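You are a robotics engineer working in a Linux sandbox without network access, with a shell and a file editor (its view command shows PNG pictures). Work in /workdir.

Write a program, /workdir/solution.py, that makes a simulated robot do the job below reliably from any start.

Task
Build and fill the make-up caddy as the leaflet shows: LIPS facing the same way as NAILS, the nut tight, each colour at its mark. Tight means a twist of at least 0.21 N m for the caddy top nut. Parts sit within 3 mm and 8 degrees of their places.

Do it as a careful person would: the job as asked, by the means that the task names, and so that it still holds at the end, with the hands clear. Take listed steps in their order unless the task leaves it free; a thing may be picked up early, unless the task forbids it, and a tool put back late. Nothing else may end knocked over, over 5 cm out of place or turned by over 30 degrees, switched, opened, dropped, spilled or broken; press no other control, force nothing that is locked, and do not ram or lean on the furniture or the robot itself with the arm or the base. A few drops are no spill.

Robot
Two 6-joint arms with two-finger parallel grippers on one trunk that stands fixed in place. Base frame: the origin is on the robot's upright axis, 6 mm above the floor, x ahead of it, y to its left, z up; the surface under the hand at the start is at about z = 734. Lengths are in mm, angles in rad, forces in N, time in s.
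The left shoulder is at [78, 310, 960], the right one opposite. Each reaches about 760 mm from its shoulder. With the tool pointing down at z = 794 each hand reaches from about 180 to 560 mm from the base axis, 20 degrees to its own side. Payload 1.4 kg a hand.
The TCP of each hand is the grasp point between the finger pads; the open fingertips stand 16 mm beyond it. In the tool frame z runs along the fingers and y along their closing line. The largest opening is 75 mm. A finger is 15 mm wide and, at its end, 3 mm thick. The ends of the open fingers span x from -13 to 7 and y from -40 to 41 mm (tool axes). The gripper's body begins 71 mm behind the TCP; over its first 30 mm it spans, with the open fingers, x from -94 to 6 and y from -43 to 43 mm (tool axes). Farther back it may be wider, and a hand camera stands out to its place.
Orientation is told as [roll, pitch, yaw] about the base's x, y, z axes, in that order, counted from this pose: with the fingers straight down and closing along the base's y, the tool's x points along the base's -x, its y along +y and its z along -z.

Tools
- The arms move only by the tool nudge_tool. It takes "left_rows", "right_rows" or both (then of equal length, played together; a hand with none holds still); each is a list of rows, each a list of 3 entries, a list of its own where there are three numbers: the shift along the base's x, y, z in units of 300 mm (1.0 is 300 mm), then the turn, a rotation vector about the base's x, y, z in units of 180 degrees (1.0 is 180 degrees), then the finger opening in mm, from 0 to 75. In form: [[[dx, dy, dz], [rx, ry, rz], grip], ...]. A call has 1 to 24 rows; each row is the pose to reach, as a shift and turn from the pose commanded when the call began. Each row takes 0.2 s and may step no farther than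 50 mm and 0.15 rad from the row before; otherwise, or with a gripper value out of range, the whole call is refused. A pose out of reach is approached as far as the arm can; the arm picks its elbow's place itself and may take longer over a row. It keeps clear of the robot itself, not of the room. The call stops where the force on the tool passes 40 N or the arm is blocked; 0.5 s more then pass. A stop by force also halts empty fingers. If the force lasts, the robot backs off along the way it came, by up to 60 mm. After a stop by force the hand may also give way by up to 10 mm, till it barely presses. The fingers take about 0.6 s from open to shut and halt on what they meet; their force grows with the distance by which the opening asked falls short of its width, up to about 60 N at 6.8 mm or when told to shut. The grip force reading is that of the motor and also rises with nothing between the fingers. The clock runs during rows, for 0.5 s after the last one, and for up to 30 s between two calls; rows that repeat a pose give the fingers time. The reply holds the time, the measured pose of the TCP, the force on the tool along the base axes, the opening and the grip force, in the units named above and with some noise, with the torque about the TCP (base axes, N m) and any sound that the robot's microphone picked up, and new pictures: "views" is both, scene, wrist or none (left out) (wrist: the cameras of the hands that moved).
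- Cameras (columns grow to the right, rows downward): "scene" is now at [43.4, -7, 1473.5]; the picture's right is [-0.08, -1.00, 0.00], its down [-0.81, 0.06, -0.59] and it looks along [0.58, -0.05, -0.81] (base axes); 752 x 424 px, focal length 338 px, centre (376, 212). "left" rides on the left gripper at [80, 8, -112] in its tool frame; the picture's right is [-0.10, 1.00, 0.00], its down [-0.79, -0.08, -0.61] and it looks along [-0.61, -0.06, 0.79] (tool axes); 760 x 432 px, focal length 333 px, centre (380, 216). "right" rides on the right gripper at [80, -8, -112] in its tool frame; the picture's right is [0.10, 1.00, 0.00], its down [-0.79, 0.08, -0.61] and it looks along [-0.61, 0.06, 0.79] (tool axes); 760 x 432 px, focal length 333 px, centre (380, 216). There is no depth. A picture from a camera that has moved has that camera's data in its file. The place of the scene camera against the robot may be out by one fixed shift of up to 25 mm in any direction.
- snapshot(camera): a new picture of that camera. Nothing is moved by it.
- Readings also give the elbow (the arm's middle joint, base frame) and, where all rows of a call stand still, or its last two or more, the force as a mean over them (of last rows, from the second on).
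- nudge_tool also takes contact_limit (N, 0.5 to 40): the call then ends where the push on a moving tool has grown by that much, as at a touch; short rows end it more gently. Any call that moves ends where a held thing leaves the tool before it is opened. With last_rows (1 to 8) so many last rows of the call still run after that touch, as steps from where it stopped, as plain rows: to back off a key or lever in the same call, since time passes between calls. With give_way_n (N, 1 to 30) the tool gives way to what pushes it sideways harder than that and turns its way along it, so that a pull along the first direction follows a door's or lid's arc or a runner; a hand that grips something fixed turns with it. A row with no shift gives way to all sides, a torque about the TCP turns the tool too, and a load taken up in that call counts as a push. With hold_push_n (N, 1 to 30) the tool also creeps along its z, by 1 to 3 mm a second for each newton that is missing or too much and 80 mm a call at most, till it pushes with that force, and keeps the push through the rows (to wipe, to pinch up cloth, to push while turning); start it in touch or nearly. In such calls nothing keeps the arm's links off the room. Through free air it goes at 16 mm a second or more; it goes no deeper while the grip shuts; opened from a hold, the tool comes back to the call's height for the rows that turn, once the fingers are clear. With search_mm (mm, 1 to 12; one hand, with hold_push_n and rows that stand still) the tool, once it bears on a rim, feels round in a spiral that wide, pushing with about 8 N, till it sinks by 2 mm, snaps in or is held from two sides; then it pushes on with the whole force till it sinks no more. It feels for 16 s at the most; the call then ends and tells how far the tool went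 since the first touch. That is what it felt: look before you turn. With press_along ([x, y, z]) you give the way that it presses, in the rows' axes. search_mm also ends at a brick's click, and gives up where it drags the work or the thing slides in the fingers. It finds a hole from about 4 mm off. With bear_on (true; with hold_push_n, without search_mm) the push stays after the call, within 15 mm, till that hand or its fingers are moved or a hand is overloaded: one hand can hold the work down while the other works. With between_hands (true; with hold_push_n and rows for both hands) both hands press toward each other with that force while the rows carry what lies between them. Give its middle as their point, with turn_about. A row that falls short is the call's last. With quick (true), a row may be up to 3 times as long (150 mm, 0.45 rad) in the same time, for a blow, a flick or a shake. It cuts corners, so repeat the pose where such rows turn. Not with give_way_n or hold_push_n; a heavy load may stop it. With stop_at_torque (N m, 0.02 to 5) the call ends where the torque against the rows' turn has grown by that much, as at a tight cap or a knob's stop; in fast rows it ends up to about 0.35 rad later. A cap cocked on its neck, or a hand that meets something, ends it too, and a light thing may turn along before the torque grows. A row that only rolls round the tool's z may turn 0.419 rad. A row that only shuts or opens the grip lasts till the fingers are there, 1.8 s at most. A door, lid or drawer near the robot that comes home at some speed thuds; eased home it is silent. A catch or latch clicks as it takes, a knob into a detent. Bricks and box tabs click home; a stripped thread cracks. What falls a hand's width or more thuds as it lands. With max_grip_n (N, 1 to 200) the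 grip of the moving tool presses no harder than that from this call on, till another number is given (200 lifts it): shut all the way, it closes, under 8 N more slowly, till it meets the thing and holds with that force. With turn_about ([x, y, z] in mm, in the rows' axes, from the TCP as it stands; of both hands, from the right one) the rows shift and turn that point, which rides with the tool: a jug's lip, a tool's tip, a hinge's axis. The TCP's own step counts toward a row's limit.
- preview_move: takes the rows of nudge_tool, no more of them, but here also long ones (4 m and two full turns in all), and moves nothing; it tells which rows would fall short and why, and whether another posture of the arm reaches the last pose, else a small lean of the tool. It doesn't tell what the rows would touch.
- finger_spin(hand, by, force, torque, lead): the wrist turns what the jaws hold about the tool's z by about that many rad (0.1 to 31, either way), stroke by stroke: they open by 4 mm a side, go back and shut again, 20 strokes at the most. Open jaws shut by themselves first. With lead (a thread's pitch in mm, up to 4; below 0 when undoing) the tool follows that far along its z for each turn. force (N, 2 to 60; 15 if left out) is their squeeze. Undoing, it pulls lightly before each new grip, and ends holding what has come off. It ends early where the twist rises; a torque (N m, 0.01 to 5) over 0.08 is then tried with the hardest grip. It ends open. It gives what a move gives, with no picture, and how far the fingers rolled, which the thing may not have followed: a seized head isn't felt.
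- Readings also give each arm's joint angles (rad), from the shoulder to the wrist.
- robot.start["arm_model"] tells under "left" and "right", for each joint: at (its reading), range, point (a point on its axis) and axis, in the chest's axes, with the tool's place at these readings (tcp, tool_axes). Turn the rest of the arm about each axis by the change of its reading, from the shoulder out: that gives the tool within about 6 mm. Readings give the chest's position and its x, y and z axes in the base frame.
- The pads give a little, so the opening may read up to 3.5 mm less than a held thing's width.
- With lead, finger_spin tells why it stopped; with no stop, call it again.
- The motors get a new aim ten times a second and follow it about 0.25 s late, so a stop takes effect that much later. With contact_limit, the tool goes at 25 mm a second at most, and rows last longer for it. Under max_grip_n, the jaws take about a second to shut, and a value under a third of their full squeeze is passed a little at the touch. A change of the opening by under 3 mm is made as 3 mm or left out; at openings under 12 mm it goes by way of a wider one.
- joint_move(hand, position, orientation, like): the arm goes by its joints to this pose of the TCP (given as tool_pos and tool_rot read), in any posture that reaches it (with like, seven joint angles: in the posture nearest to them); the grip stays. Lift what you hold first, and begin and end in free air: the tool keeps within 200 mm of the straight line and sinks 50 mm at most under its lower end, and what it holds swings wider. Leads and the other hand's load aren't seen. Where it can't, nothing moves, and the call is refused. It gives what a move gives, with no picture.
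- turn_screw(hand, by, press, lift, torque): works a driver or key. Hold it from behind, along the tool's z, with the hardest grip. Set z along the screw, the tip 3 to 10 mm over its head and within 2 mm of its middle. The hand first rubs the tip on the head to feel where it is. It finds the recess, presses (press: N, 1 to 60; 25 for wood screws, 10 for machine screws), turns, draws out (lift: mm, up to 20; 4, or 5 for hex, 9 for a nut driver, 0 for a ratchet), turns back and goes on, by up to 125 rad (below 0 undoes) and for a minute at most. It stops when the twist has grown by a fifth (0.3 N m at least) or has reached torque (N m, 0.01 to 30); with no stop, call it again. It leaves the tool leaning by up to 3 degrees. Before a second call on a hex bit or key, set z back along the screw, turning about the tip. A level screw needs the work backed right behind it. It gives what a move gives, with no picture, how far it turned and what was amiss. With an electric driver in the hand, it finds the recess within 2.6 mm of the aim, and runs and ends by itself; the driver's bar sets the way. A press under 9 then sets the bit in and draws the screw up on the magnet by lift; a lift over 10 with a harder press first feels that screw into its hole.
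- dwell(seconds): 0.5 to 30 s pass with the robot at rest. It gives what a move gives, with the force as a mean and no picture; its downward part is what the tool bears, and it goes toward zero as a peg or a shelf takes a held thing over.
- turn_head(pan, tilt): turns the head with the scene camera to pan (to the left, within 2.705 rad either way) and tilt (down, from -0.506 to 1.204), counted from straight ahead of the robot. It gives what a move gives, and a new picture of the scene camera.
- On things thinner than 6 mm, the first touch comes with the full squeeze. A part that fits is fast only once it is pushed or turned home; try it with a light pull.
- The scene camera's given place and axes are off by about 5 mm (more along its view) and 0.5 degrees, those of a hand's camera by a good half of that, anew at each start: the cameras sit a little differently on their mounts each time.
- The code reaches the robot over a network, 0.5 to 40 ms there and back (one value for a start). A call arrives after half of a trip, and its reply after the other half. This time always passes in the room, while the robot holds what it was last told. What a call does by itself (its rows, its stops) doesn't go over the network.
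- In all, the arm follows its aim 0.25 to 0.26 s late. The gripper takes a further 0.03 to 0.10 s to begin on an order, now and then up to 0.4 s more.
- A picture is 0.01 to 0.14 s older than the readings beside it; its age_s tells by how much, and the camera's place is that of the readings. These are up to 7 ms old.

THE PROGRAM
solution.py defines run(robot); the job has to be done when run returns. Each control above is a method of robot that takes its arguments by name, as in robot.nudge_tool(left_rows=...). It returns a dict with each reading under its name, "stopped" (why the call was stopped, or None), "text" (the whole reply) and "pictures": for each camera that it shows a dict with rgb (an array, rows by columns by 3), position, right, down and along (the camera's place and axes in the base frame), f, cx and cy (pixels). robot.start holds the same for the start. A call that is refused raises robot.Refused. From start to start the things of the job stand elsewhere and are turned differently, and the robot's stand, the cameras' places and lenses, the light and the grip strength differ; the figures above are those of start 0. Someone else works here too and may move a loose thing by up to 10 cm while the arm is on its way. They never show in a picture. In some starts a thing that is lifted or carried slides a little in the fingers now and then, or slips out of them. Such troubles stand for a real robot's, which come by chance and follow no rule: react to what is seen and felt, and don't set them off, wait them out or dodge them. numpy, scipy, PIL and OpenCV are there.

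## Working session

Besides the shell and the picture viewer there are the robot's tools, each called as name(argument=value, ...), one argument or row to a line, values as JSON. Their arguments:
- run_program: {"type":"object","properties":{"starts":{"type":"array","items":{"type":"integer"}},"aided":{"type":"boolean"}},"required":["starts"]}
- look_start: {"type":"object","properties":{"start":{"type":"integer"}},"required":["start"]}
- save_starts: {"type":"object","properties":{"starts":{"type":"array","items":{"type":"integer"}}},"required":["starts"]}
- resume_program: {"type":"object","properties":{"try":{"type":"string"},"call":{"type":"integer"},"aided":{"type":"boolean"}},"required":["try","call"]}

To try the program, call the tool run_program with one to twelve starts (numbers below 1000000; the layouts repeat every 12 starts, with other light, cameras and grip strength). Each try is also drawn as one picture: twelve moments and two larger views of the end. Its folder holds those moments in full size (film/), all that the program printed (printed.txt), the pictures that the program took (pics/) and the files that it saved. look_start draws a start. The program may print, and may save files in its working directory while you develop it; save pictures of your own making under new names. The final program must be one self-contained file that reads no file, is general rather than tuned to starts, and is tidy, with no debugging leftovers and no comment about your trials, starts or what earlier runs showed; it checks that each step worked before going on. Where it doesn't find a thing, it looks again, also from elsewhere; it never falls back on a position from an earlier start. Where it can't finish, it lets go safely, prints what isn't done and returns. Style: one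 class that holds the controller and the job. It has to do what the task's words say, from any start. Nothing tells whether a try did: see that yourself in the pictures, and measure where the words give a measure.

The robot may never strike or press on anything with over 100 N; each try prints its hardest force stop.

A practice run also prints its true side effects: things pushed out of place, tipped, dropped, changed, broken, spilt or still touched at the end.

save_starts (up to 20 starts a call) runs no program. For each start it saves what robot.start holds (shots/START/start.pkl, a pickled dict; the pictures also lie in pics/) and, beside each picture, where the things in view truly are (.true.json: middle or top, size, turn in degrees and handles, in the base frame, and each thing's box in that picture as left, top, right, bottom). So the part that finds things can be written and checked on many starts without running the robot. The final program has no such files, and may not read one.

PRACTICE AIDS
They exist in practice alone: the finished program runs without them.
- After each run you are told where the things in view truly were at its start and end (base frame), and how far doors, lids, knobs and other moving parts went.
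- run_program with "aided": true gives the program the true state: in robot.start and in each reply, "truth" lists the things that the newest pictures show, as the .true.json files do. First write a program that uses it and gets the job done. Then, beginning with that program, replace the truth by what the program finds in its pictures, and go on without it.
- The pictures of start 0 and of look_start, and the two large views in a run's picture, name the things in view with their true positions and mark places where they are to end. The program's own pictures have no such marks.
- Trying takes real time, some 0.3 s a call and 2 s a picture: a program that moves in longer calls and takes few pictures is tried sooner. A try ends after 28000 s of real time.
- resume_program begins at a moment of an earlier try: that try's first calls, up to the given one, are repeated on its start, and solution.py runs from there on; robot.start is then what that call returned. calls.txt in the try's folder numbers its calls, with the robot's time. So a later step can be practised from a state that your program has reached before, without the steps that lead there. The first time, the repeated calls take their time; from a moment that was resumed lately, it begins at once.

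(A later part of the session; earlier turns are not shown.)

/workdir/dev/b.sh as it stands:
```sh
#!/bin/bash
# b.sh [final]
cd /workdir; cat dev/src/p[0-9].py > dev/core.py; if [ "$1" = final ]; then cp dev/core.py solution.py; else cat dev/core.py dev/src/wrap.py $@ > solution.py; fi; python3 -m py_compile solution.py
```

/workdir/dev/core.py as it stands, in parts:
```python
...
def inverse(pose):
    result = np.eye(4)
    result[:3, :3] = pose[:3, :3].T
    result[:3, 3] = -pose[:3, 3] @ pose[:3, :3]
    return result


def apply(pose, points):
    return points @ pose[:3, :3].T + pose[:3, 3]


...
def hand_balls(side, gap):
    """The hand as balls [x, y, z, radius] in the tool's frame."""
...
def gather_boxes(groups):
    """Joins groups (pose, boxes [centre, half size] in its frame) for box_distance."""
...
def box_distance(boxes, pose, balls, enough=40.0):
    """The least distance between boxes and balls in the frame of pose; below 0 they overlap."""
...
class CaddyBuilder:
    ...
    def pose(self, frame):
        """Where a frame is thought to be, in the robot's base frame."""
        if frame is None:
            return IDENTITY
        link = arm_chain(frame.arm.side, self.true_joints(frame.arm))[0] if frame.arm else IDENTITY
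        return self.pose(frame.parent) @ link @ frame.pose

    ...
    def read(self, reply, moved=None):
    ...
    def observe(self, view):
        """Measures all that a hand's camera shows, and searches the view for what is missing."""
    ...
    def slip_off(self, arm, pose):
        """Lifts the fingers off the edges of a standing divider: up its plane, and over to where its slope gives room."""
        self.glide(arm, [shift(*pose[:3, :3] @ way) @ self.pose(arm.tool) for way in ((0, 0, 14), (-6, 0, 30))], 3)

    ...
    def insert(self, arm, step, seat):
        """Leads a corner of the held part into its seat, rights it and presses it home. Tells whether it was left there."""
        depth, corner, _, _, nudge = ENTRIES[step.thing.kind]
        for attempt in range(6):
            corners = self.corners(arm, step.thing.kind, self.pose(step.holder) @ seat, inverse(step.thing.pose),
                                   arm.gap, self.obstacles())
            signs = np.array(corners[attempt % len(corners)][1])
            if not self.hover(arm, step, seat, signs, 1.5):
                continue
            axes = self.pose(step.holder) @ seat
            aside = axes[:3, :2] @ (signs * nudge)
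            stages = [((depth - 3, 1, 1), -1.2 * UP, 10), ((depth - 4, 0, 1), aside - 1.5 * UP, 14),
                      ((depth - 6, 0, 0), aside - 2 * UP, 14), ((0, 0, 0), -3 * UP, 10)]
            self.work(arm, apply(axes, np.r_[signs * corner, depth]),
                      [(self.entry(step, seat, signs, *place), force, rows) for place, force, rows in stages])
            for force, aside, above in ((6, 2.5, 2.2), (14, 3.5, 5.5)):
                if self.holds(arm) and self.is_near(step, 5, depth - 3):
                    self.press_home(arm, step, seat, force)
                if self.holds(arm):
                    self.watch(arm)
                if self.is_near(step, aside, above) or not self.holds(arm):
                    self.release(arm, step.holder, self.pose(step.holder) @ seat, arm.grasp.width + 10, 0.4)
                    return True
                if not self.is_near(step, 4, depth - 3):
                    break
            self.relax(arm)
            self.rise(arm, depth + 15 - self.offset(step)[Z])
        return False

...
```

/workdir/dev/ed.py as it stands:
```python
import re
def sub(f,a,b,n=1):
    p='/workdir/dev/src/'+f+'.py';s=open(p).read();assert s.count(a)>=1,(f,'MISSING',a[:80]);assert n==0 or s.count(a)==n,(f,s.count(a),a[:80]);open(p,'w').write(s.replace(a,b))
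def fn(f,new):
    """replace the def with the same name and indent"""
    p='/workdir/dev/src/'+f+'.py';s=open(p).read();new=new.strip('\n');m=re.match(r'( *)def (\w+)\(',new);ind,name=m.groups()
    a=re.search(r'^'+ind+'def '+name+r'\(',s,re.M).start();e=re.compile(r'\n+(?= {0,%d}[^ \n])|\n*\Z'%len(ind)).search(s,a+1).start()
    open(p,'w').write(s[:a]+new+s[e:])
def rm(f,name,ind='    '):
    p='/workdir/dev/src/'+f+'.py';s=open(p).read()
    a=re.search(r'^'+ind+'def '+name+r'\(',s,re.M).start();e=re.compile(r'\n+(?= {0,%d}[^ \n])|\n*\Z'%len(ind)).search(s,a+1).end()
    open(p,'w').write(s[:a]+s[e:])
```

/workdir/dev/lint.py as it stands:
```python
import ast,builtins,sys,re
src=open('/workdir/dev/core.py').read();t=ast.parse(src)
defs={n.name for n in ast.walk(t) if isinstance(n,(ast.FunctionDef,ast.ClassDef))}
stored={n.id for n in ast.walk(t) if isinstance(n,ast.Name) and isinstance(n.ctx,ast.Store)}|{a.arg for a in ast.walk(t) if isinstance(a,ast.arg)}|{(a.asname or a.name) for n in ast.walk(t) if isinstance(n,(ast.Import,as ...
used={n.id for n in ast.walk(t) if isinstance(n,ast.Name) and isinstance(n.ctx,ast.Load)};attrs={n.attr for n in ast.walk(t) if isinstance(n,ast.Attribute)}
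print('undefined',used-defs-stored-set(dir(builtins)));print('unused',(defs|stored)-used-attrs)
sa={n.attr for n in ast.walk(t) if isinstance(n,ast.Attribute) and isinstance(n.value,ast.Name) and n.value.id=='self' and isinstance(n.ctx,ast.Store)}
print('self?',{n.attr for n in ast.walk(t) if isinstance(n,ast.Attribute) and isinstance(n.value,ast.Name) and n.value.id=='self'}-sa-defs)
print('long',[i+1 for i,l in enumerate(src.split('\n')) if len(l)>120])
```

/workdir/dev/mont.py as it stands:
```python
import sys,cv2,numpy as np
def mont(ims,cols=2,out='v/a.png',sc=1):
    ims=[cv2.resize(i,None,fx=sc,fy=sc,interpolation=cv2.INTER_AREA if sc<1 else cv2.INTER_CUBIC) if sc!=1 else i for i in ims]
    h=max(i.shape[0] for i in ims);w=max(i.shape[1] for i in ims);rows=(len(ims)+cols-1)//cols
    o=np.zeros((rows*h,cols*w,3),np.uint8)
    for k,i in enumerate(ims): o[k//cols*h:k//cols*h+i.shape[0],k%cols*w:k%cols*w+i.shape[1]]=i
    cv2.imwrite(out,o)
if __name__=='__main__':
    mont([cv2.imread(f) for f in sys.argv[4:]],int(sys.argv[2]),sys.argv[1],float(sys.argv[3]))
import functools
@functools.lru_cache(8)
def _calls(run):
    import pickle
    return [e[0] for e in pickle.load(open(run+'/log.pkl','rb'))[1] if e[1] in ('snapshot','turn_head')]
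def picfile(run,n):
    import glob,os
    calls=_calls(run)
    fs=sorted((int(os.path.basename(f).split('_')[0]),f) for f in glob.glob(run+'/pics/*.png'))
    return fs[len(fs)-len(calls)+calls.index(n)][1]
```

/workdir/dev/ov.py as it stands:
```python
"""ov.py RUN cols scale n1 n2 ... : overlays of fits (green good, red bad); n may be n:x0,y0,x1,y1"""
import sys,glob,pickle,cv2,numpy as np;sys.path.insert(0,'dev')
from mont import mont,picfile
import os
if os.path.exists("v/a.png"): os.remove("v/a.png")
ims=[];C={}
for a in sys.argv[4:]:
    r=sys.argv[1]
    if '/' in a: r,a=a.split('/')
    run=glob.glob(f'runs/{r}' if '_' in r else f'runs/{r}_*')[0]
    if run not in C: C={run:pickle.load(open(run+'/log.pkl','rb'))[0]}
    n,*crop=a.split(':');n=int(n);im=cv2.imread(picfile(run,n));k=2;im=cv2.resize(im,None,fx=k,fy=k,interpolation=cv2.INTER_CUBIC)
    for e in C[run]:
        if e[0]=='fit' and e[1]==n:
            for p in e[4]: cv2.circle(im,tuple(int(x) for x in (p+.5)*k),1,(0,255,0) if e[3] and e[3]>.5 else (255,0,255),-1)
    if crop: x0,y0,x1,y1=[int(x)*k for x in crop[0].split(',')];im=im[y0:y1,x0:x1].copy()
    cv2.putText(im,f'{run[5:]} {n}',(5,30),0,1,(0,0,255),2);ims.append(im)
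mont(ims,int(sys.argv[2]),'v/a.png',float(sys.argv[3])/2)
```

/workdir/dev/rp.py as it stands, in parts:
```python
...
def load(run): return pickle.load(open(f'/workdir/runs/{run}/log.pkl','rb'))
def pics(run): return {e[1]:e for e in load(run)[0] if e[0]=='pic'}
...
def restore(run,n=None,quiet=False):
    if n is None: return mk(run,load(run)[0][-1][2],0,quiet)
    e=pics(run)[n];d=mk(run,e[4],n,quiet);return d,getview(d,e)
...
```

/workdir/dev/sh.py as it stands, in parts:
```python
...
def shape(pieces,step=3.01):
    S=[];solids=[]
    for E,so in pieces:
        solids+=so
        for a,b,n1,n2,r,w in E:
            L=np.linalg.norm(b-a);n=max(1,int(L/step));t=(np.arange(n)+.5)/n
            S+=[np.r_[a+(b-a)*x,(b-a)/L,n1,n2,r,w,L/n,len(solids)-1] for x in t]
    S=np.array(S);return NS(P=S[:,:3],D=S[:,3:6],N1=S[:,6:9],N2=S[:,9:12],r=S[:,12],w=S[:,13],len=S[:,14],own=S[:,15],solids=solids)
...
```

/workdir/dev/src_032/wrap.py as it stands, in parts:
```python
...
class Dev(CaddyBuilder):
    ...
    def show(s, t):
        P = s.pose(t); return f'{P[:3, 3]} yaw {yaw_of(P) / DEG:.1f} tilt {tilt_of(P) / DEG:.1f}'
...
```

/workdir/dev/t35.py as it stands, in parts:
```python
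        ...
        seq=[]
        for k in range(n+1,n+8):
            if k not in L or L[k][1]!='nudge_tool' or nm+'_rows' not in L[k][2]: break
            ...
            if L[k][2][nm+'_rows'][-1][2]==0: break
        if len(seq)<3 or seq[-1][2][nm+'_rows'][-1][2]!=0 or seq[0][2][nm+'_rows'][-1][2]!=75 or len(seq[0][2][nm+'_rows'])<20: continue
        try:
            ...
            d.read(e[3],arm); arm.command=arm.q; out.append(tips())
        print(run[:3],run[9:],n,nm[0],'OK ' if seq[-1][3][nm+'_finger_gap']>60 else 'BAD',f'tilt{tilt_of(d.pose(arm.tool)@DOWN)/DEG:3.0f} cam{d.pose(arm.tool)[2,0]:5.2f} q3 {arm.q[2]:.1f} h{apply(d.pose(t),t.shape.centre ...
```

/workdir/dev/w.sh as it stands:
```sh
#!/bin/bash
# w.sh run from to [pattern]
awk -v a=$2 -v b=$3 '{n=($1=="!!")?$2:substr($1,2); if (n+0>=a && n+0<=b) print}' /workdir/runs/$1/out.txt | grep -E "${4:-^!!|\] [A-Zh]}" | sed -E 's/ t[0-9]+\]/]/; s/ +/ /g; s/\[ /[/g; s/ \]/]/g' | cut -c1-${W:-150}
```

```bash
cd /workdir; python3 - <<'E'
import sys;sys.path.insert(0,'/workdir/dev')
from ed import *
sub('p6','Lifts the fingers off the edges of a standing divider: up its plane, and over to where its slope gives room.','Takes the fingers off the edges of a standing divider: up, and over to where its slope gives room.')
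sub('p7','Leads a corner of the held part into its seat, rights it and presses it home. Tells whether it was left there.','Leads the held part into its seat, corner first, and presses it home. Tells whether it was left there.')
E
dev/b.sh dev/x5.py; python3 dev/lint.py
```

```text
undefined {'trouble'}
unused {'__init__', '_'}
self? set()
long []
```

run_program(
  starts=[98,104],
  aided=true,
)

```text
start 98: the program ran to its end; ended at 3081 s after 1359 calls; force stops 0; side effects: none; picture: runs/033_start98/film.png
truly, at the start (base frame, mm): caddy base middle [492.0, 21.0, 793.0], turned -158.0 degrees; caddy divider middle [388.0, 367.0, 780.0], turned -84.0 degrees; caddy divider middle [423.0, 370.0, 780.0], turned -84.0 degrees; caddy divider middle [458.0, 374.0, 780.0], turned -84.0 degrees; caddy divider middle [493.0, 378.0, 780.0], turned -84.0 degrees; teal nail varnish middle [634.0, -260.0, 774.0], turned -76.0 degrees; yellow nail varnish middle [624.0, -161.0, 774.0], turned -96.0 degrees; blue nail varnish middle [688.0, -305.0, 774.0], turned -69.0 degrees; green nail varnish middle [678.0, -205.0, 774.0], turned -89.0 degrees; caddy top tier middle [580.0, 343.0, 758.0], turned -99.0 degrees; beige square lipstick middle [557.0, -242.0, 774.0], turned -84.0 degrees; pink square lipstick middle [503.0, -313.0, 774.0], turned -84.0 degrees; orange square lipstick middle [550.0, -178.0, 774.0], turned -84.0 degrees; red square lipstick middle [497.0, -248.0, 774.0], turned -84.0 degrees; purple square lipstick middle [563.0, -307.0, 774.0], turned -84.0 degrees; brown square lipstick middle [490.0, -184.0, 774.0], turned -84.0 degrees
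truly, at the end (base frame, mm): caddy base middle [331.0, 21.0, 793.0], turned -157.0 degrees; caddy divider middle [556.0, 104.0, 734.0], turned -28.0 degrees; caddy divider middle [377.0, 40.0, 783.0], turned 22.0 degrees; caddy divider middle [408.0, -145.0, 734.0], turned 54.0 degrees; caddy divider middle [312.0, 67.0, 783.0], turned 113.0 degrees; teal nail varnish middle [642.0, -264.0, 774.0], turned -77.0 degrees; yellow nail varnish middle [632.0, -165.0, 774.0], turned -97.0 degrees; blue nail varnish middle [696.0, -309.0, 774.0], turned -70.0 degrees; green nail varnish middle [292.0, -69.0, 777.0], turned 25.0 degrees; caddy top tier middle [331.0, 20.0, 834.0], turned -159.0 degrees; beige square lipstick middle [565.0, -247.0, 774.0], turned -85.0 degrees; pink square lipstick middle [513.0, -327.0, 775.0], turned -85.0 degrees; orange square lipstick middle [559.0, -182.0, 774.0], turned -85.0 degrees; red square lipstick middle [508.0, -275.0, 762.0], turned -85.0 degrees; purple square lipstick middle [571.0, -311.0, 774.0], turned -85.0 degrees; brown square lipstick middle [500.0, -188.0, 774.0], turned -84.0 degrees
GAVE UP divider: a place is out of reach
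GAVE UP divider: the divider was not found again
The caddy is built and filled.

start 104: the program ran to its end; ended at 1244 s after 614 calls; force stops 0; side effects: none; picture: runs/033_start104/film.png
truly, at the start (base frame, mm): caddy base middle [484.0, -96.0, 797.0], turned 124.0 degrees; caddy divider middle [442.0, 240.0, 783.0], turned -88.0 degrees; caddy divider middle [477.0, 241.0, 783.0], turned -88.0 degrees; caddy divider middle [512.0, 243.0, 783.0], turned -88.0 degrees; caddy divider middle [547.0, 244.0, 783.0], turned -88.0 degrees; teal nail varnish middle [605.0, -402.0, 778.0], turned -83.0 degrees; yellow nail varnish middle [607.0, -302.0, 778.0], turned -103.0 degrees; blue nail varnish middle [654.0, -453.0, 778.0], turned -76.0 degrees; green nail varnish middle [656.0, -353.0, 778.0], turned -96.0 degrees; caddy top tier middle [692.0, 198.0, 762.0], turned -179.0 degrees; beige square lipstick middle [531.0, -376.0, 778.0], turned -91.0 degrees; pink square lipstick middle [469.0, -439.0, 778.0], turned -91.0 degrees; orange square lipstick middle [532.0, -311.0, 778.0], turned -91.0 degrees; red square lipstick middle [471.0, -374.0, 778.0], turned -91.0 degrees; purple square lipstick middle [529.0, -441.0, 778.0], turned -91.0 degrees; brown square lipstick middle [472.0, -309.0, 778.0], turned -91.0 degrees
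truly, at the end (base frame, mm): caddy base middle [289.0, -4.0, 797.0], turned 77.0 degrees; caddy divider middle [298.0, 45.0, 786.0], turned 77.0 degrees; caddy divider middle [280.0, -54.0, 786.0], turned -103.0 degrees; caddy divider middle [240.0, 7.0, 786.0], turned 167.0 degrees; caddy divider middle [338.0, -15.0, 786.0], turned -13.0 degrees; teal nail varnish middle [605.0, -402.0, 778.0], turned -83.0 degrees; yellow nail varnish middle [607.0, -302.0, 778.0], turned -103.0 degrees; blue nail varnish middle [654.0, -453.0, 778.0], turned -76.0 degrees; green nail varnish middle [237.0, 79.0, 781.0], turned -13.0 degrees; caddy top tier middle [289.0, -4.0, 838.0], turned 82.0 degrees; beige square lipstick middle [531.0, -376.0, 778.0], turned -91.0 degrees; pink square lipstick middle [469.0, -439.0, 778.0], turned -91.0 degrees; orange square lipstick middle [532.0, -311.0, 778.0], turned -91.0 degrees; red square lipstick middle [471.0, -374.0, 778.0], turned -91.0 degrees; purple square lipstick middle [529.0, -441.0, 778.0], turned -91.0 degrees; brown square lipstick middle [472.0, -309.0, 778.0], turned -91.0 degrees
The caddy is built and filled.
```

```bash
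cd /workdir; W=150 dev/w.sh 033_start98 60 1100 '^!!|DROP|TAKE|TOOK|SETDOWN|EXIT|SETBACK|GAVEUP|hunt.*True|SITS|DRAG|DISL' | awk '{printf "%s%s", $0, (/TAKE/?" ":"\n")}' | cut -c1-190 | head -130
```

```text
[60] TOOK True 11.9 [0.7 0.8 1.7 -0.2 1.8 0.2]
!! 68 nudge_tool {'right hand out of reach, approached as far as the arm can': "row 5 (row 5: the arm would meet the robot's body; short by 6.0 mm and
[74] TAKE divider left [407. 365.6 734.8] yaw -84.1 tilt 0.1 tilt 0 [-16. 0. 70.] [84] TOOK True 5.0 [-0.1 0.4 2. 0.7 1.6 -1.5]
[86] DROP divider 9 19
!! 88 nudge_tool {'heard': 'thud'}
[89] SETBACK divider it slipped out of the fingers ['insert', 'hover', 'approach', 'watch']
[97] hunt divider True 0.87 [413.8 300.8 752.3] yaw -87.4 tilt 88.0
[99] DISLODGE divider [413. 300.7 755.] yaw -85.5 tilt 90.5
[99] DRAG divider [413. 300.7 755.] yaw -85.5 tilt 90.5 [-80. 0.] 30
[108] hunt divider True 0.94 [407. 301.7 753.3] yaw -83.4 tilt 91.3
[110] TAKE divider left [406.7 301.9 753.3] yaw -83.4 tilt 91.3 tilt 134 [0. -16.5 18.1] [130] TOOK False 75.1 [-0.2 0.3 2.6 -0.5 1.2 0.2]
[130] TAKE divider left [406.7 301.9 753.3] yaw -83.4 tilt 91.3 tilt 138 [0. -16.1 17.3] [137] TOOK False 75.1 [-0.3 0.3 2.7 -0.6 1.2 0.3]
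[137] TAKE divider left [397.9 305.7 756.3] yaw -81.3 tilt 91.8 tilt 130 [0. -16.9 19.] [156] TOOK False 75.1 [-0.3 0.2 2.5 -0.3 1.1 0.2]
[156] TAKE divider left [397.9 305.7 756.3] yaw -81.3 tilt 91.8 tilt 130 [0. -16.9 19.] [159] TOOK False 75.1 [-0.3 0.2 2.5 -0.2 1.1 0.2]
[159] TAKE divider left [398.6 293.8 741.4] yaw -82.4 tilt 91.7 tilt 126 [0. -15.7 20.] [178] TOOK False 75.1 [0.1 0.3 2.5 -0.3 1.7 0.2]
[178] TAKE divider left [398.6 293.8 741.4] yaw -82.4 tilt 91.7 tilt 118 [0. -16. 21.9] [198] TOOK False 74.5 [0.1 0.4 2.3 -0. 1.7 0.2]
[198] TAKE divider left [398.6 293.8 741.4] yaw -82.4 tilt 91.7 tilt 118 [0. -16. 21.9] [216] TOOK True 70.7 [0.1 0.5 2.3 -0.1 1.7 0.2]
[218] SETDOWN divider
[230] hunt divider True 0.98 [517.6 83.1 732.3] yaw -29.2 tilt 87.3
[232] TAKE divider left [516.7 83.3 732.1] yaw -30.1 tilt 89.0 tilt 46 [0. -15. 37.9] [247] SETBACK divider a place is out of reach ['restage', 'take', 'take', 'straddle', 'bear_down', '_wor
[247] TAKE divider left [518.1 84.4 732.1] yaw -30.4 tilt 89.7 tilt 46 [0. -16.5 37.9] [250] TOOK False 75.1 [0.2 1.3 0.6 1.5 0.8 -2.]
[250] TAKE divider left [527.1 79.8 732.1] yaw -29.9 tilt 89.9 tilt 46 [0. -18. 37.9] [263] SETBACK divider a place is out of reach ['restage', 'take', 'take', 'straddle', 'bear_down', '_wor
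[263] TAKE divider left [527.3 79.7 732.1] yaw -29.9 tilt 89.8 tilt 46 [0. -16.5 37.9] [276] SETBACK divider a place is out of reach ['restage', 'take', 'take', 'straddle', 'bear_down', '_wo
[276] TAKE divider left [532.5 76.6 732.2] yaw -29.5 tilt 89.7 tilt 46 [0. -18. 37.9] [291] SETBACK divider a place is out of reach ['restage', 'take', 'take', 'straddle', 'bear_down', '_wor
[291] GAVEUP divider
[291] TAKE divider left [439.3 373.8 735.2] yaw -82.2 tilt 5.6 tilt 5 [-16. 0. 69.7] [300] TOOK True 5.0 [-0.2 0.6 1.7 0.9 1.5 -1.6]
[302] DROP divider 5 15
[304] SETBACK divider it slipped out of the fingers ['insert', 'hover', 'approach', 'watch']
[310] hunt divider True 0.87 [426.2 309.3 745.5] yaw -67.1 tilt 74.7
[314] hunt divider True 0.87 [429.6 310.1 737.5] yaw -69.2 tilt 48.2
[316] TAKE divider left [429.6 311.1 737.1] yaw -69.5 tilt 48.6 tilt 54 [0. -14.3 38.5] [332] TOOK True 70.9 [-0. 0.7 1.8 0.6 1.6 0.3]
[334] SETDOWN divider
[343] EXIT opened [([383.0, -229.0, 734.0], 90)]
[345] EXIT A [([383.0, -229.0, 734.0], 90)]
[350] hunt divider True 0.99 [359.5 -209.3 732.3] yaw -119.3 tilt 89.8
[352] TAKE divider right [360. -209.8 732.3] yaw -119.2 tilt 89.8 tilt 82 [0. -15.4 31.7] [373] TOOK False 75.1 [0.1 0.8 1.7 0.8 1.5 0.6]
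[373] TAKE divider right [360. -209.8 732.3] yaw -119.2 tilt 89.8 tilt 82 [0. -15.4 31.7] [376] TOOK False 75.1 [0.1 0.8 1.7 0.9 1.5 0.6]
[376] TAKE divider right [349.9 -227.5 735.1] yaw -119.4 tilt 89.6 tilt 82 [0. -15.4 31.7] [379] TOOK False 75.1 [0.1 0.7 1.8 0.9 1.5 0.6]
[379] TAKE divider right [345.5 -235. 732.7] yaw -120.0 tilt 89.4 tilt 110 [0. -16. 24.] [396] TOOK True 70.7 [0.2 0.5 2.3 0.2 1.8 0.7]
[398] SETDOWN divider
[411] hunt divider True 0.99 [335.4 -246.4 732.9] yaw -29.9 tilt 89.4
[411] hunt red lipstick True 0.97 [511.8 -238.1 745.] yaw -81.3 tilt 72.9
[413] TAKE divider left [335.9 -246.7 732.4] yaw -30.1 tilt 88.5 tilt 38 [0. -14.1 39.5] [424] SETBACK divider a place is out of reach ['restage', 'take', 'take', 'straddle', '_work', 'work'
[424] TAKE divider left [336.1 -247. 732.1] yaw -30.1 tilt 89.9 tilt 42 [0. -14.6 38.7] [446] TOOK True 70.7 [0.9 1.3 0.8 0.6 0.8 -1.]
[448] SETDOWN divider
[459] EXIT opened [([375.0, -180.0, 774.0], 0)]
[461] EXIT B [([374.0, -179.0, 774.0], 0)]
[466] hunt divider True 0.99 [388.3 -180.4 728.8] yaw -80.5 tilt 0.1
[466] hunt pink lipstick True 0.88 [516.3 -313.6 737.5] yaw 5.2 tilt 19.3
[468] TAKE divider right [388.4 -180.4 728.9] yaw -80.6 tilt 0.0 tilt 10 [-15.9 0. 69.3] [476] TOOK True 5.0 [0.3 0.5 1.9 0.8 1.7 1.8]
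[533] SITS divider True 0.88 [-0. 0.1 0.5] [0.3 -0. -0.]
[533] TAKE divider left [478.1 380.6 734.9] yaw -81.9 tilt 3.1 tilt 10 [-15.9 0. 69.3] [543] TOOK True 5.0 [-0.2 0.7 1.6 0.9 1.5 -1.6]
[548] DROP divider 2 3
!! 549 nudge_tool {'heard': 'thud'}
[550] SETBACK divider it slipped out of the fingers ['insert', 'hover', 'watch']
[567] hunt divider True 0.72 [418.6 -58.6 755.2] yaw 21.8 tilt 90.7
[577] hunt divider True 0.62 [413.7 -61.7 754.5] yaw 20.1 tilt 93.0
[583] TAKE divider left [408.4 -61.9 758.9] yaw 20.7 tilt 91.8 tilt 62 [0. -17.5 34.1] [587] TOOK False 74.5 [0.7 0.6 1.7 0.4 1.3 -0.4]
[603] hunt divider True 0.73 [439. -183.5 764.5] yaw -28.0 tilt 87.3
[617] DISLODGE divider [433.1 -198.9 782.1] yaw 136.1 tilt 100.4
[617] DRAG divider [433.1 -198.9 782.1] yaw 136.1 tilt 100.4 [-40. -69.3] 30
[676] SETBACK divider the divider was not found again ['locate']
[706] hunt divider True 0.62 [356.7 -5.2 766.1] yaw -65.8 tilt 93.9
[722] hunt divider True 0.71 [323. 8.3 764.5] yaw -156.9 tilt 88.0
[728] SETBACK divider the divider was not found again ['locate']
[732] hunt divider True 0.87 [249.2 -30.1 760.6] yaw -67.0 tilt 106.4
[776] SETBACK divider the divider was not found again ['locate']
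[798] hunt divider True 0.86 [323.3 52.2 779.8] yaw -64.1 tilt 109.1
[802] DISLODGE divider [322.9 41.3 782.7] yaw -62.4 tilt 108.5
[802] DRAG divider [322.9 41.3 782.7] yaw -62.4 tilt 108.5 [0. 80.] 30
[863] SETBACK divider the divider was not found again ['locate']
[863] GAVEUP divider
[863] TAKE divider left [511.5 370.9 734.3] yaw -82.1 tilt 0.2 tilt 30 [-8.5 -0. 68.] [875] TOOK True 5.0 [-0.1 0.8 1.4 1. 2.1 1.7]
[880] DROP divider 2 6
[882] SETBACK divider it slipped out of the fingers ['insert', 'hover', 'watch']
[900] hunt divider True 0.98 [281.5 172.6 734.6] yaw -95.1 tilt 91.2
[902] TAKE divider left [281.4 173. 733.6] yaw -94.8 tilt 91.4 tilt 106 [-0. 15.5 22.2] [918] TOOK True 71.3 [0.5 0.6 2.1 0.6 1.5 0.4]
[920] SETDOWN divider
[931] hunt divider True 0.98 [291.2 198.6 733.7] yaw 171.1 tilt 89.4
[933] TAKE divider left [292.6 197.8 731.5] yaw 170.9 tilt 88.8 tilt 54 [-0. 14.3 38.5] [949] TOOK True 70.9 [-0.3 0.7 2.4 0.4 1. 1.1]
[951] SETDOWN divider
[962] EXIT opened [([381.0, -229.0, 734.0], 90)]
[964] EXIT B [([381.0, -229.0, 734.0], 90)]
[970] hunt divider True 0.98 [359.7 -209.2 732.4] yaw 59.3 tilt 90.5
[972] TAKE divider right [358.3 -209.7 732.2] yaw 59.3 tilt 89.7 tilt 66 [-0. 15.2 35.8] [988] TOOK True 70.7 [0. 1. 1.4 1.1 1.3 0.5]
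[990] SETDOWN divider
[1003] hunt divider True 0.97 [351.9 -250.3 734.4] yaw 150.2 tilt 88.9
[1005] TAKE divider right [351.9 -250.6 733.3] yaw 150.1 tilt 88.8 tilt 58 [-0. 14.7 37.6] [1030] TOOK False 75.1 [0.5 1.1 1.4 1.3 1.9 -0.5]
[1030] TAKE divider right [351.9 -250.6 733.3] yaw 150.1 tilt 88.8 tilt 58 [-0. 14.7 37.6] [1033] TOOK False 75.1 [0.4 1. 1.4 1.3 1.8 -0.5]
[1033] TAKE divider left [360.4 -256.6 732.1] yaw 150.5 tilt 88.8 tilt 38 [-0. 14.1 39.5] [1054] TOOK True 70.7 [0.9 1.4 0.7 0.6 0.8 -0.9]
[1056] SETDOWN divider
[1067] EXIT opened [([281.0, 298.0, 774.0], 0)]
[1069] EXIT B [([281.0, 298.0, 774.0], 0)]
[1073] hunt divider True 0.9 [300. 299.6 728.6] yaw -80.3 tilt 0.3
[1075] TAKE divider left [300.1 300.2 729.5] yaw -80.5 tilt 0.3 tilt 20 [-0.2 -0. 66.6] [1084] TOOK True 5.0 [0.1 0.1 2.5 0.6 1.9 1.9]
[1089] hunt orange lipstick True 0.96 [570.9 -184. 734.1] yaw 4.0 tilt 0.2
[1092] hunt yellow varnish True 0.91 [644.2 -168.2 734.1] yaw -6.0 tilt 0.1
```

```bash
cd /workdir; W=170 dev/w.sh 033_start98 332 345 '^!!|\] [A-Zh]|shake|glide'; echo; W=170 dev/w.sh 033_start98 352 411 '^!!|\] [A-Zh]|shake|glide' | cut -c1-130; cat > /tmp/a.py <<'E'
import sys;sys.path.insert(0,'/workdir/dev')
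from rp import *
P=pics('033_start98')
for n in P:
    if 330<n<415: print(n,P[n][2],[(t['name'][:7],t['centre'],t['tilt']) for t in P[n][5] if t['name'].startswith(('red','pink')) or 'divider' in t['name'] and t['centre'][1]<0])
E
python3 /tmp/a.py
```

```text
[332] TOOK True 70.9 [-0. 0.7 1.8 0.6 1.6 0.3]
[333] glide [-1.8 -1.2 -2.6] [0.1 0.3 -0.2]
[334] WATCH [131.2 239. 25.] [-33.7 38.9 -91.5] inhand [-0.3 0.9 0.8 1.5 -3.2 5.7] 70.9
[334] SETDOWN divider
[337] WATCH [-126. -226.4 29.2] [-0. -1.7 -142.] inhand [0.1 0.7 0.7 1.2 -4.1 5.6] 70.9
[338] glide [-0.3 1. 0.2] [0.3 0.2 -0.]
[339] WATCH [-124.5 -218.9 -3.7] [0.6 0.6 -142.] inhand [0.2 0.6 0.6 1. -4.2 5.7] 70.9
[340] WORK True [-123.5 -217.3 -9.2] [0.5 1.1 -142.] F [-0.1, 2.1, 1.6]
[343] EXIT opened [([383.0, -229.0, 734.0], 90)]
[344] glide [2.1 2.9 -5.2] [0.5 0.6 0.1]
[345] EXIT A [([383.0, -229.0, 734.0], 90)]

[352] RESTAGE divider 51
[352] TAKE divider right [360. -209.8 732.3] yaw -119.2 tilt 89.8 tilt 82 [0. -15.4 31.7]
[356] glide [1.6 -1.4 1.5] [-0.1 -0.4 0.1]
[357] shake [-0.8 -0.4 -0.9] [-0. 0.1 0.] [0.3 -1.5 -1.9 1.2 -0.4 1.]
[359] glide [1.7 0.4 3.2] [-0. -0.4 -0.1]
[360] shake [-0.9 -0.3 0.2] [0.3 0.1 -0.1] [1.5 0.1 -4.3 0.4 3.3 1.7]
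[362] WORK True [-122.3 -218.9 -4.3] [-36.7 105.9 -103.6] F [-1.8, 0.0, 1.2]
[363] WORK True [-122.3 -218.9 -4.3] [-36.7 105.9 -103.6] F [2.3, 0.8, 5.2]
[364] WORK True [-122.3 -218.9 -4.3] [-36.7 105.9 -103.6] F [-0.1, 1.7, 6.4]
[365] WORK True [-122.3 -218.9 -4.3] [-36.7 105.9 -103.6] F [-4.1, -0.2, 7.8]
[366] WORK True [-122.3 -218.9 -4.3] [-36.7 105.9 -103.6] F [2.0, 1.6, 5.6]
[367] WORK True [-122.3 -218.9 -4.3] [-36.7 105.9 -103.6] F [2.4, 2.6, 6.1]
[368] WORK True [-122.3 -218.9 -4.3] [-36.7 105.9 -103.6] F [-0.2, 1.9, 6.1]
[369] WORK True [-122.3 -218.9 -4.3] [-36.7 105.9 -103.6] F [-3.5, 0.7, 9.3]
[373] glide [-0.9 0.9 -2.6] [0. 0.3 0.2]
[373] TOOK False 75.1 [0.1 0.8 1.7 0.8 1.5 0.6]
[373] RESTAGED True
[373] RESTAGE divider 62
[373] TAKE divider right [360. -209.8 732.3] yaw -119.2 tilt 89.8 tilt 82 [0. -15.4 31.7]
[376] TOOK False 75.1 [0.1 0.8 1.7 0.9 1.5 0.6]
[376] RESTAGED True
[376] RESTAGE divider 72
[376] TAKE divider right [349.9 -227.5 735.1] yaw -119.4 tilt 89.6 tilt 82 [0. -15.4 31.7]
[379] TOOK False 75.1 [0.1 0.7 1.8 0.9 1.5 0.6]
[379] RESTAGED True
[379] RESTAGE divider 66
[379] TAKE divider right [345.5 -235. 732.7] yaw -120.0 tilt 89.4 tilt 110 [0. -16. 24.]
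[383] glide [-0.6 -1.3 -0.1] [-0. 0.3 -0.1]
[385] glide [-2.2 1.3 -1.3] [-0.2 0.2 0.3]
[386] shake [-0.4 -1.8 -1.4] [-0.1 0.3 -0.2] [2.5 -5.4 1.4 -0.3 -0.8 1.5]
[388] WORK True [-146.7 -237.9 -5.7] [-36.1 104.9 -106.] F [-2.0, -0.9, 0.8]
[389] WORK True [-146.7 -237.9 -5.7] [-36.1 104.9 -106.] F [-2.0, -1.1, 0.9]
[390] WORK True [-146.7 -237.9 -5.7] [-36.1 104.9 -106.] F [-0.1, -1.4, 3.0]
[391] WORK True [-146.7 -237.9 -5.7] [-36.1 104.9 -106.] F [0.9, -1.5, 4.3]
[392] WORK True [-146.7 -237.9 -5.7] [-36.1 104.9 -106.] F [-0.9, 1.3, 0.6]
[393] WORK True [-146.7 -237.9 -5.7] [-36.1 104.9 -106.] F [-0.8, -0.7, 5.5]
[394] WORK True [-146.7 -237.9 -5.7] [-36.1 104.9 -106.] F [-1.2, -0.6, 1.6]
[395] WORK True [-146.7 -237.9 -5.7] [-36.1 104.9 -106.] F [-0.1, 0.4, 5.0]
[396] TOOK True 70.7 [0.2 0.5 2.3 0.2 1.8 0.7]
[397] glide [-0.9 -1.1 -1.8] [-0. 0.3 -0.2]
[398] WATCH [-150.3 -240.5 22.8] [-35.7 105.8 -106.] inhand [-2.5 0.1 -0.1 -0.1 -0.2 0.4] 70.7
[398] SETDOWN divider
[400] hunt red lipstick False 0.64 
[400] hunt red lipstick False 0.64 
[400] WATCH [-155.5 -246.8 24.1] [-83.9 41.5 -41.8] inhand [-2.5 0.1 -0.3 0. 0. 0.5] 70.7
[401] glide [-2.2 -0.6 1.3] [-0.2 -0. 0.2]
[402] shake [-1.3 0.5 -0.6] [-0.3 0.2 0.1] [-1.5 -4.9 0.7 -2.5 -4. -1.5]
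[403] shake [-0.3 0.5 0.] [0.1 0.2 0.1] [-0.5 -5.7 4. -7.2 -0.5 0.2]
[404] hunt red lipstick False 0.51 
[404] WATCH [-156.1 -244.2 1.5] [-83.3 40.6 -40.4] inhand [-2.5 0.1 -0.2 0. -0. 0.4] 70.7
[405] WORK True [-157.5 -242.9 -3.4] [-83.1 40.7 -40.1] F [-1.6, 0.1, 0.9]
[408] glide [-0.3 0.9 -1.2] [-0.1 0.1 0.1]
[408] RESTAGED True
[411] hunt divider True 0.99 [335.4 -246.4 732.9] yaw -29.9 tilt 89.4
[411] hunt red lipstick True 0.97 [511.8 -238.1 745.] yaw -81.3 tilt 72.9
334 left [('pink sq', [503.0, -313.0, 774.0], 0), ('red squ', [497.0, -248.0, 774.0], 0)]
337 left [('caddy d', [344.0, -214.0, 812.0], 1), ('pink sq', [503.0, -313.0, 774.0], 0), ('red squ', [497.0, -248.0, 774.0], 0)]
339 left [('caddy d', [344.0, -208.0, 780.0], 2), ('pink sq', [503.0, -313.0, 774.0], 0), ('red squ', [497.0, -248.0, 774.0], 0)]
343 left [('caddy d', [383.0, -229.0, 734.0], 90), ('pink sq', [503.0, -313.0, 774.0], 0), ('red squ', [497.0, -248.0, 774.0], 0)]
345 left [('caddy d', [383.0, -229.0, 734.0], 90), ('pink sq', [503.0, -313.0, 774.0], 0), ('red squ', [497.0, -248.0, 774.0], 0)]
350 right [('caddy d', [383.0, -229.0, 734.0], 90), ('pink sq', [503.0, -313.0, 774.0], 0), ('red squ', [497.0, -248.0, 774.0], 0)]
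352 right [('caddy d', [383.0, -229.0, 734.0], 90), ('pink sq', [503.0, -313.0, 774.0], 0), ('red squ', [497.0, -248.0, 774.0], 0)]
355 right [('caddy d', [383.0, -229.0, 734.0], 90), ('pink sq', [503.0, -313.0, 774.0], 0), ('red squ', [497.0, -248.0, 774.0], 0)]
358 right [('caddy d', [383.0, -229.0, 734.0], 90), ('pink sq', [503.0, -313.0, 774.0], 0), ('red squ', [497.0, -248.0, 774.0], 0)]
361 right [('caddy d', [383.0, -229.0, 734.0], 90), ('pink sq', [503.0, -313.0, 774.0], 0), ('red squ', [497.0, -248.0, 774.0], 0)]
376 right [('caddy d', [367.0, -258.0, 734.0], 90), ('pink sq', [504.0, -323.0, 775.0], 19), ('red squ', [499.0, -271.0, 762.0], 70)]
379 right [('caddy d', [367.0, -258.0, 734.0], 90), ('pink sq', [504.0, -323.0, 775.0], 19), ('red squ', [499.0, -271.0, 762.0], 70)]
382 right [('caddy d', [367.0, -258.0, 734.0], 90), ('pink sq', [504.0, -323.0, 775.0], 19), ('red squ', [499.0, -271.0, 762.0], 70)]
384 right [('caddy d', [367.0, -258.0, 734.0], 90), ('pink sq', [504.0, -323.0, 775.0], 19), ('red squ', [499.0, -271.0, 762.0], 70)]
387 right [('caddy d', [367.0, -258.0, 734.0], 90), ('pink sq', [504.0, -323.0, 775.0], 19), ('red squ', [499.0, -271.0, 762.0], 70)]
398 right [('caddy d', [364.0, -261.0, 763.0], 90), ('pink sq', [504.0, -323.0, 775.0], 19), ('red squ', [499.0, -271.0, 762.0], 70)]
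400 right [('caddy d', [348.0, -211.0, 764.0], 91), ('pink sq', [504.0, -323.0, 775.0], 19), ('red squ', [499.0, -271.0, 762.0], 70)]
404 right [('caddy d', [346.0, -208.0, 742.0], 90), ('pink sq', [504.0, -323.0, 775.0], 19), ('red squ', [499.0, -271.0, 762.0], 70)]
411 right [('caddy d', [344.0, -209.0, 734.0], 90), ('pink sq', [504.0, -323.0, 775.0], 19), ('red squ', [499.0, -271.0, 762.0], 70)]
413 right [('caddy d', [344.0, -209.0, 734.0], 90), ('pink sq', [504.0, -323.0, 775.0], 19), ('red squ', [499.0, -271.0, 762.0], 70)]
```

```bash
cd /workdir; cat > /tmp/a.py <<'E'
import sys;sys.path.insert(0,'/workdir/dev')
from rp import *
run='033_start98'
d,v=restore(run,361,True); d.observe(v); arm=d.arms[1]
L={e[0]:e for e in load(run)[1]}
red=[t for t in d.things if t.name=='red lipstick'][0]
print(d.show(red), red.known, [d.show(t) for t in d.trays])
for n in range(360,376):
    if L[n][1]=='nudge_tool':
        d.read(L[n][3],arm); arm.command=arm.q
        T=d.pose(arm.tool); B=hand_balls(arm.side,round(arm.gap))
        bx=gather_boxes([(d.pose(red),red.shape.boxes)])
        print(n,T[:3,3],round(arm.gap),round(box_distance(bx,T,B),1), apply(inverse(T)@d.pose(red),np.array([0,0,74.])), L[n][3]['right_contact_force'],L[n][3]['right_ft_torque'])
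E
python3 /tmp/a.py; python3 dev/ov.py 033_start98 2 0.9 350 361 376 411
```

```text
[ 510.4 -251.3  734.4] yaw 6.3 tilt 0.2 True ['[519.  336.3 728.8] yaw 95.7 tilt 0.0', '[ 598.7 -239.7  728.8] yaw 95.0 tilt 0.0']
360 [ 386.9 -225.1  760.5] 75 5.7 [-111.3   38.1  -66.2] [-2.9, -0.3, 0.6] [-0.01, -0.01, -0.02]
362 [ 393.9 -219.7  765.5] 75 2.0 [-108.4   24.7  -63.5] [-1.8, 0.0, 1.2] [0.03, -0.01, -0.02]
363 [ 398.5 -219.7  762. ] 75 1.5 [-105.7   22.1  -63.3] [2.3, 0.8, 5.2] [-0.15, -0.65, 0.04]
364 [ 400.9 -221.   760.8] 75 -0.3 [-103.3   22.4  -63.2] [-0.1, 1.7, 6.4] [-0.12, -0.97, -0.03]
365 [ 400.2 -221.7  760.1] 75 0.0 [-104.    22.4  -63.4] [-4.1, -0.2, 7.8] [-0.14, -1.05, 0.03]
366 [ 396.6 -225.3  761. ] 75 -1.8 [-105.    26.3  -64.3] [2.0, 1.6, 5.6] [-0.2, -0.71, 0.1]
367 [ 400.3 -222.2  755.4] 75 -3.2 [-104.4   28.1  -63.8] [2.4, 2.6, 6.1] [-0.36, -0.82, 0.13]
368 [ 400.6 -223.4  755.7] 75 -4.5 [-103.3   29.7  -63.5] [-0.2, 1.9, 6.1] [-0.23, -0.84, 0.13]
369 [ 402.  -225.4  754.9] 75 -6.0 [-101.8   30.2  -63.1] [-3.5, 0.7, 9.3] [-0.32, -1.12, 0.17]
370 [ 397.6 -227.   752.2] 0 -3.3 [-103.8   33.6  -67.3] [-1.6, 0.1, 4.9] [0.04, -0.11, 0.02]
371 [ 398.6 -226.7  752.7] 0 -3.5 [-103.4   32.7  -66.6] [1.3, 0.2, -0.8] [-0.01, -0.01, 0.0]
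372 [ 398.4 -224.5  753.9] 75 -3.2 [-104.1   31.8  -66. ] [0.6, 0.6, 1.6] [-0.07, -0.05, -0.01]
373 [ 397.6 -223.8  764.1] 75 0.9 [-106.1   30.8  -56.6] [0.0, -0.8, -1.3] [-0.02, -0.01, 0.0]
374 [ 397.6 -223.9  764.4] 75 1.2 [-106.2   31.   -56.2] [0.2, -0.3, -0.6] [0.02, 0.0, -0.01]
375 [ 388.3 -224.   772.4] 75 10.2 [-113.4   36.3  -52.5] [2.0, -0.2, -1.4] [0.04, -0.05, -0.01]
```

View /workdir/v/a.png

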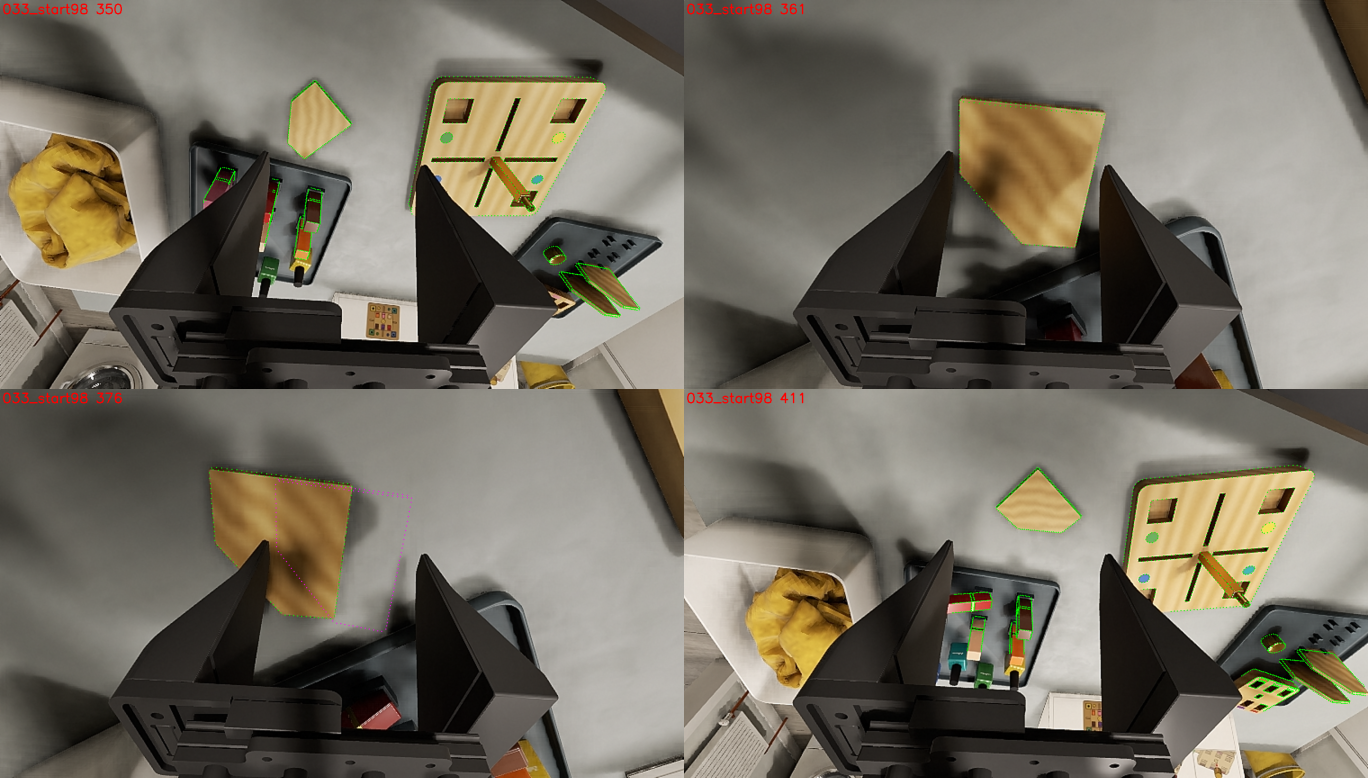

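```bash
cd /workdir; python3 - <<'E'
s=open('dev/t35.py').read()
s=s.replace("range(n+1,n+8)","range(n+1,n+14)").replace("len(seq[0][2][nm+'_rows'])<20","len(seq)<4 or len(seq[0][2][nm+'_rows'])<10")
s=s.replace("out[0],out[-2],out[-1])","out[0],out[2],out[-1],[round(e[3][nm+'_contact_force'][2]) for e in seq])")
open('dev/t35.py','w').write(s)
E
python3 dev/t35.py 033; cat > /tmp/a.py <<'E'
import sys;sys.path.insert(0,'/workdir/dev')
from rp import *
P=pics('033_start98')
for n in P:
    if 95<n<215: print(n,[(t['centre'],t['tilt']) for t in P[n][5] if 'divider' in t['name'] and t['tilt']>30],end=' ')
E
python3 /tmp/a.py
```

```text
033 104 110 l OK  tilt 24 cam 0.40 q3 2.1 h 24.1 ( 2.6 16.9 z22+)( 0.4 16.6 z22-) ( 5.6  3.8 z21+)(-3.3 14.1 z21-) (-5.3  0.6 z19+)( 8.3  2.2 z19-) [-1, 0, 0, 1, 2, 4, 4, 2]
033 104 146 r OK  tilt 47 cam-0.73 q3 2.6 h  3.4 ( 2.8 13.8 z33+)( 0.2 13.1 z33-) ( 7.6  0.9 z37+)(-5.3 10.8 z37-) (-2.6  0.3 z34+)( 5.6  0.7 z34-) [-1, 5, 5, 8, 2, 2, 3, 3, 3]
033 98 118 l BAD tilt 49 cam-0.64 q3 2.6 h 22.9 (-3.4 13.5 z22-)( 6.4 13.9 z21+) ( 2.3 10.3 z26-)( 0.1 19.7 z26+) ( 2.5  8.8 z25-)( 0.5  7.0 z26+) [2, 7, 9, 11, 4, 3, 5, 6, 4]
033 98 146 l BAD tilt 45 cam-0.54 q3 2.5 h 26.7 (-4.8 15.0 z25-)( 7.8 15.9 z25+) ( 5.0  8.2 z28-)(-2.5 16.3 z27+) ( 5.7  2.8 z27-)(-2.7  1.7 z27+) [2, 4, 1, 1, -1, -4, -2]
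033 98 166 l BAD tilt 35 cam-0.57 q3 2.5 h 11.1 ( 1.6 13.6 z22-)( 1.4 13.5 z22+) ( 4.1  7.6 z27-)(-1.9 18.2 z27+) (-3.5  3.0 z24-)( 6.4  3.0 z24+) [0, 4, 2, 2, -1, 1, 4, 5, 3]
033 98 186 l BAD tilt 27 cam-0.45 q3 2.3 h 10.6 ( 2.4 14.3 z23-)( 0.6 14.2 z23+) ( 3.7 11.3 z24-)(-1.4 21.8 z24+) (-3.5  3.2 z24-)( 6.5  3.4 z23+) [3, 13, 1, 2, 0, 1, 3, 6, 3]
033 98 207 l OK  tilt 27 cam-0.46 q3 2.3 h  8.3 ( 2.2 16.4 z23-)( 0.7 16.2 z23+) ( 1.1  5.1 z24-)( 0.9 16.8 z24+) (-2.2  0.7 z22-)( 5.2  0.7 z21+) [-2, 4, 2, 2, 2, 2, 2, 5, 5]
033 98 323 l OK  tilt  5 cam-0.09 q3 1.8 h 35.9 ( 1.4 10.5 z42-)( 1.6 11.0 z42+) ( 5.1  4.8 z35-)(-2.8 12.7 z42+) ( 0.2  5.4 z28-)( 2.8  4.5 z28+) [-1, 2, 3, 4, 4, 1, 2, 3, 4]
033 98 361 r BAD tilt  6 cam 0.10 q3 1.7 h  4.0 ( 1.9 14.7 z32-)( 1.1 14.7 z32+) ( 9.4 11.0 z40-)(-7.1 20.8 z40+) ( 9.2 10.1 z46-)(-6.3  7.6 z48+) [1, 5, 6, 8, 6, 6, 6, 9, 5]
033 98 387 r OK  tilt 20 cam-0.34 q3 2.3 h  3.7 ( 1.5 12.7 z23-)( 1.5 13.0 z23+) ( 4.4  4.5 z22-)(-2.2 15.2 z22+) (-2.8  1.1 z21-)( 5.8  1.1 z21+) [1, 1, 3, 4, 1, 6, 2, 5, 2]
033 98 437 l OK  tilt 47 cam-0.74 q3 0.8 h  3.4 (-0.3  7.9 z34+)( 3.3  8.3 z34-) (-5.3 11.2 z34+)( 7.7  1.4 z34-) ( 5.7  0.3 z35+)(-2.7  0.3 z35-) [-2, 1, 2, 2, 1, 1, 1, 4, 2]
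033 98 909 l OK  tilt 15 cam 0.25 q3 2.1 h  3.6 ( 0.8 14.4 z22-)( 2.2 14.3 z22+) ( 4.2  2.4 z19-)(-2.0 13.4 z20+) (-3.7  0.6 z19-)( 6.7  1.5 z19+) [0, 0, 2, 3, -1, 0, 2, 3, 3]
033 98 940 l OK  tilt 35 cam 0.57 q3 2.4 h  4.0 ( 1.1 13.8 z33+)( 1.9 13.5 z33-) ( 4.7  2.5 z34+)(-2.4 12.9 z34-) (-3.6  1.6 z33+)( 6.6  1.2 z34-) [-2, 4, 4, 6, 2, 3, 3, 4, 4]
033 98 979 r OK  tilt 23 cam 0.39 q3 1.4 h  3.8 ( 2.3 17.0 z35+)( 0.7 16.5 z35-) ( 4.6  2.9 z36+)(-2.4 13.4 z36-) (-0.4  1.6 z35+)( 3.4  1.3 z36-) [1, 1, 2, 5, 0, 4, 4, 6, 5]
033 98 1018 r BAD tilt 35 cam 0.56 q3 1.4 h  4.7 (-2.4 31.0 z31+)( 5.4 32.3 z32-) ( 4.1 27.7 z18+)(-1.6 37.1 z19-) (11.9 12.9 z25+)(-8.9  9.9 z25-) [17, 20, 4, 13, 11, 15, 18, 20, 13]
033 98 1045 l OK  tilt 51 cam-0.78 q3 0.7 h  3.7 ( 1.8 13.6 z33-)( 1.2 13.7 z32+) (-3.0 12.4 z35-)( 5.3  1.7 z34+) ( 5.3 -1.1 z34-)(-2.3 -1.1 z33+) [-2, 1, 2, 3, 0, 2, 2, 3, 4]
97 [([437.0, 305.0, 756.0], 90)] 99 [([437.0, 305.0, 756.0], 90)] 108 [([430.0, 308.0, 755.0], 90)] 110 [([430.0, 308.0, 755.0], 90)] 113 [([430.0, 308.0, 755.0], 90)] 115 [([430.0, 308.0, 755.0], 90)] 118 [([430.0, 308.0, 755.0], 90)] 133 [([429.0, 305.0, 755.0], 90)] 137 [([429.0, 305.0, 755.0], 90)] 140 [([429.0, 305.0, 755.0], 90)] 143 [([429.0, 305.0, 755.0], 90)] 146 [([429.0, 305.0, 755.0], 90)] 159 [([426.0, 297.0, 740.0], 90)] 162 [([426.0, 297.0, 740.0], 90)] 164 [([426.0, 297.0, 740.0], 90)] 166 [([426.0, 297.0, 740.0], 90)] 181 [([425.0, 295.0, 740.0], 90)] 184 [([425.0, 295.0, 740.0], 90)] 186 [([425.0, 295.0, 740.0], 90)] 201 [([424.0, 294.0, 740.0], 90)] 205 [([424.0, 294.0, 740.0], 90)] 207 [([424.0, 294.0, 740.0], 90)] 
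```

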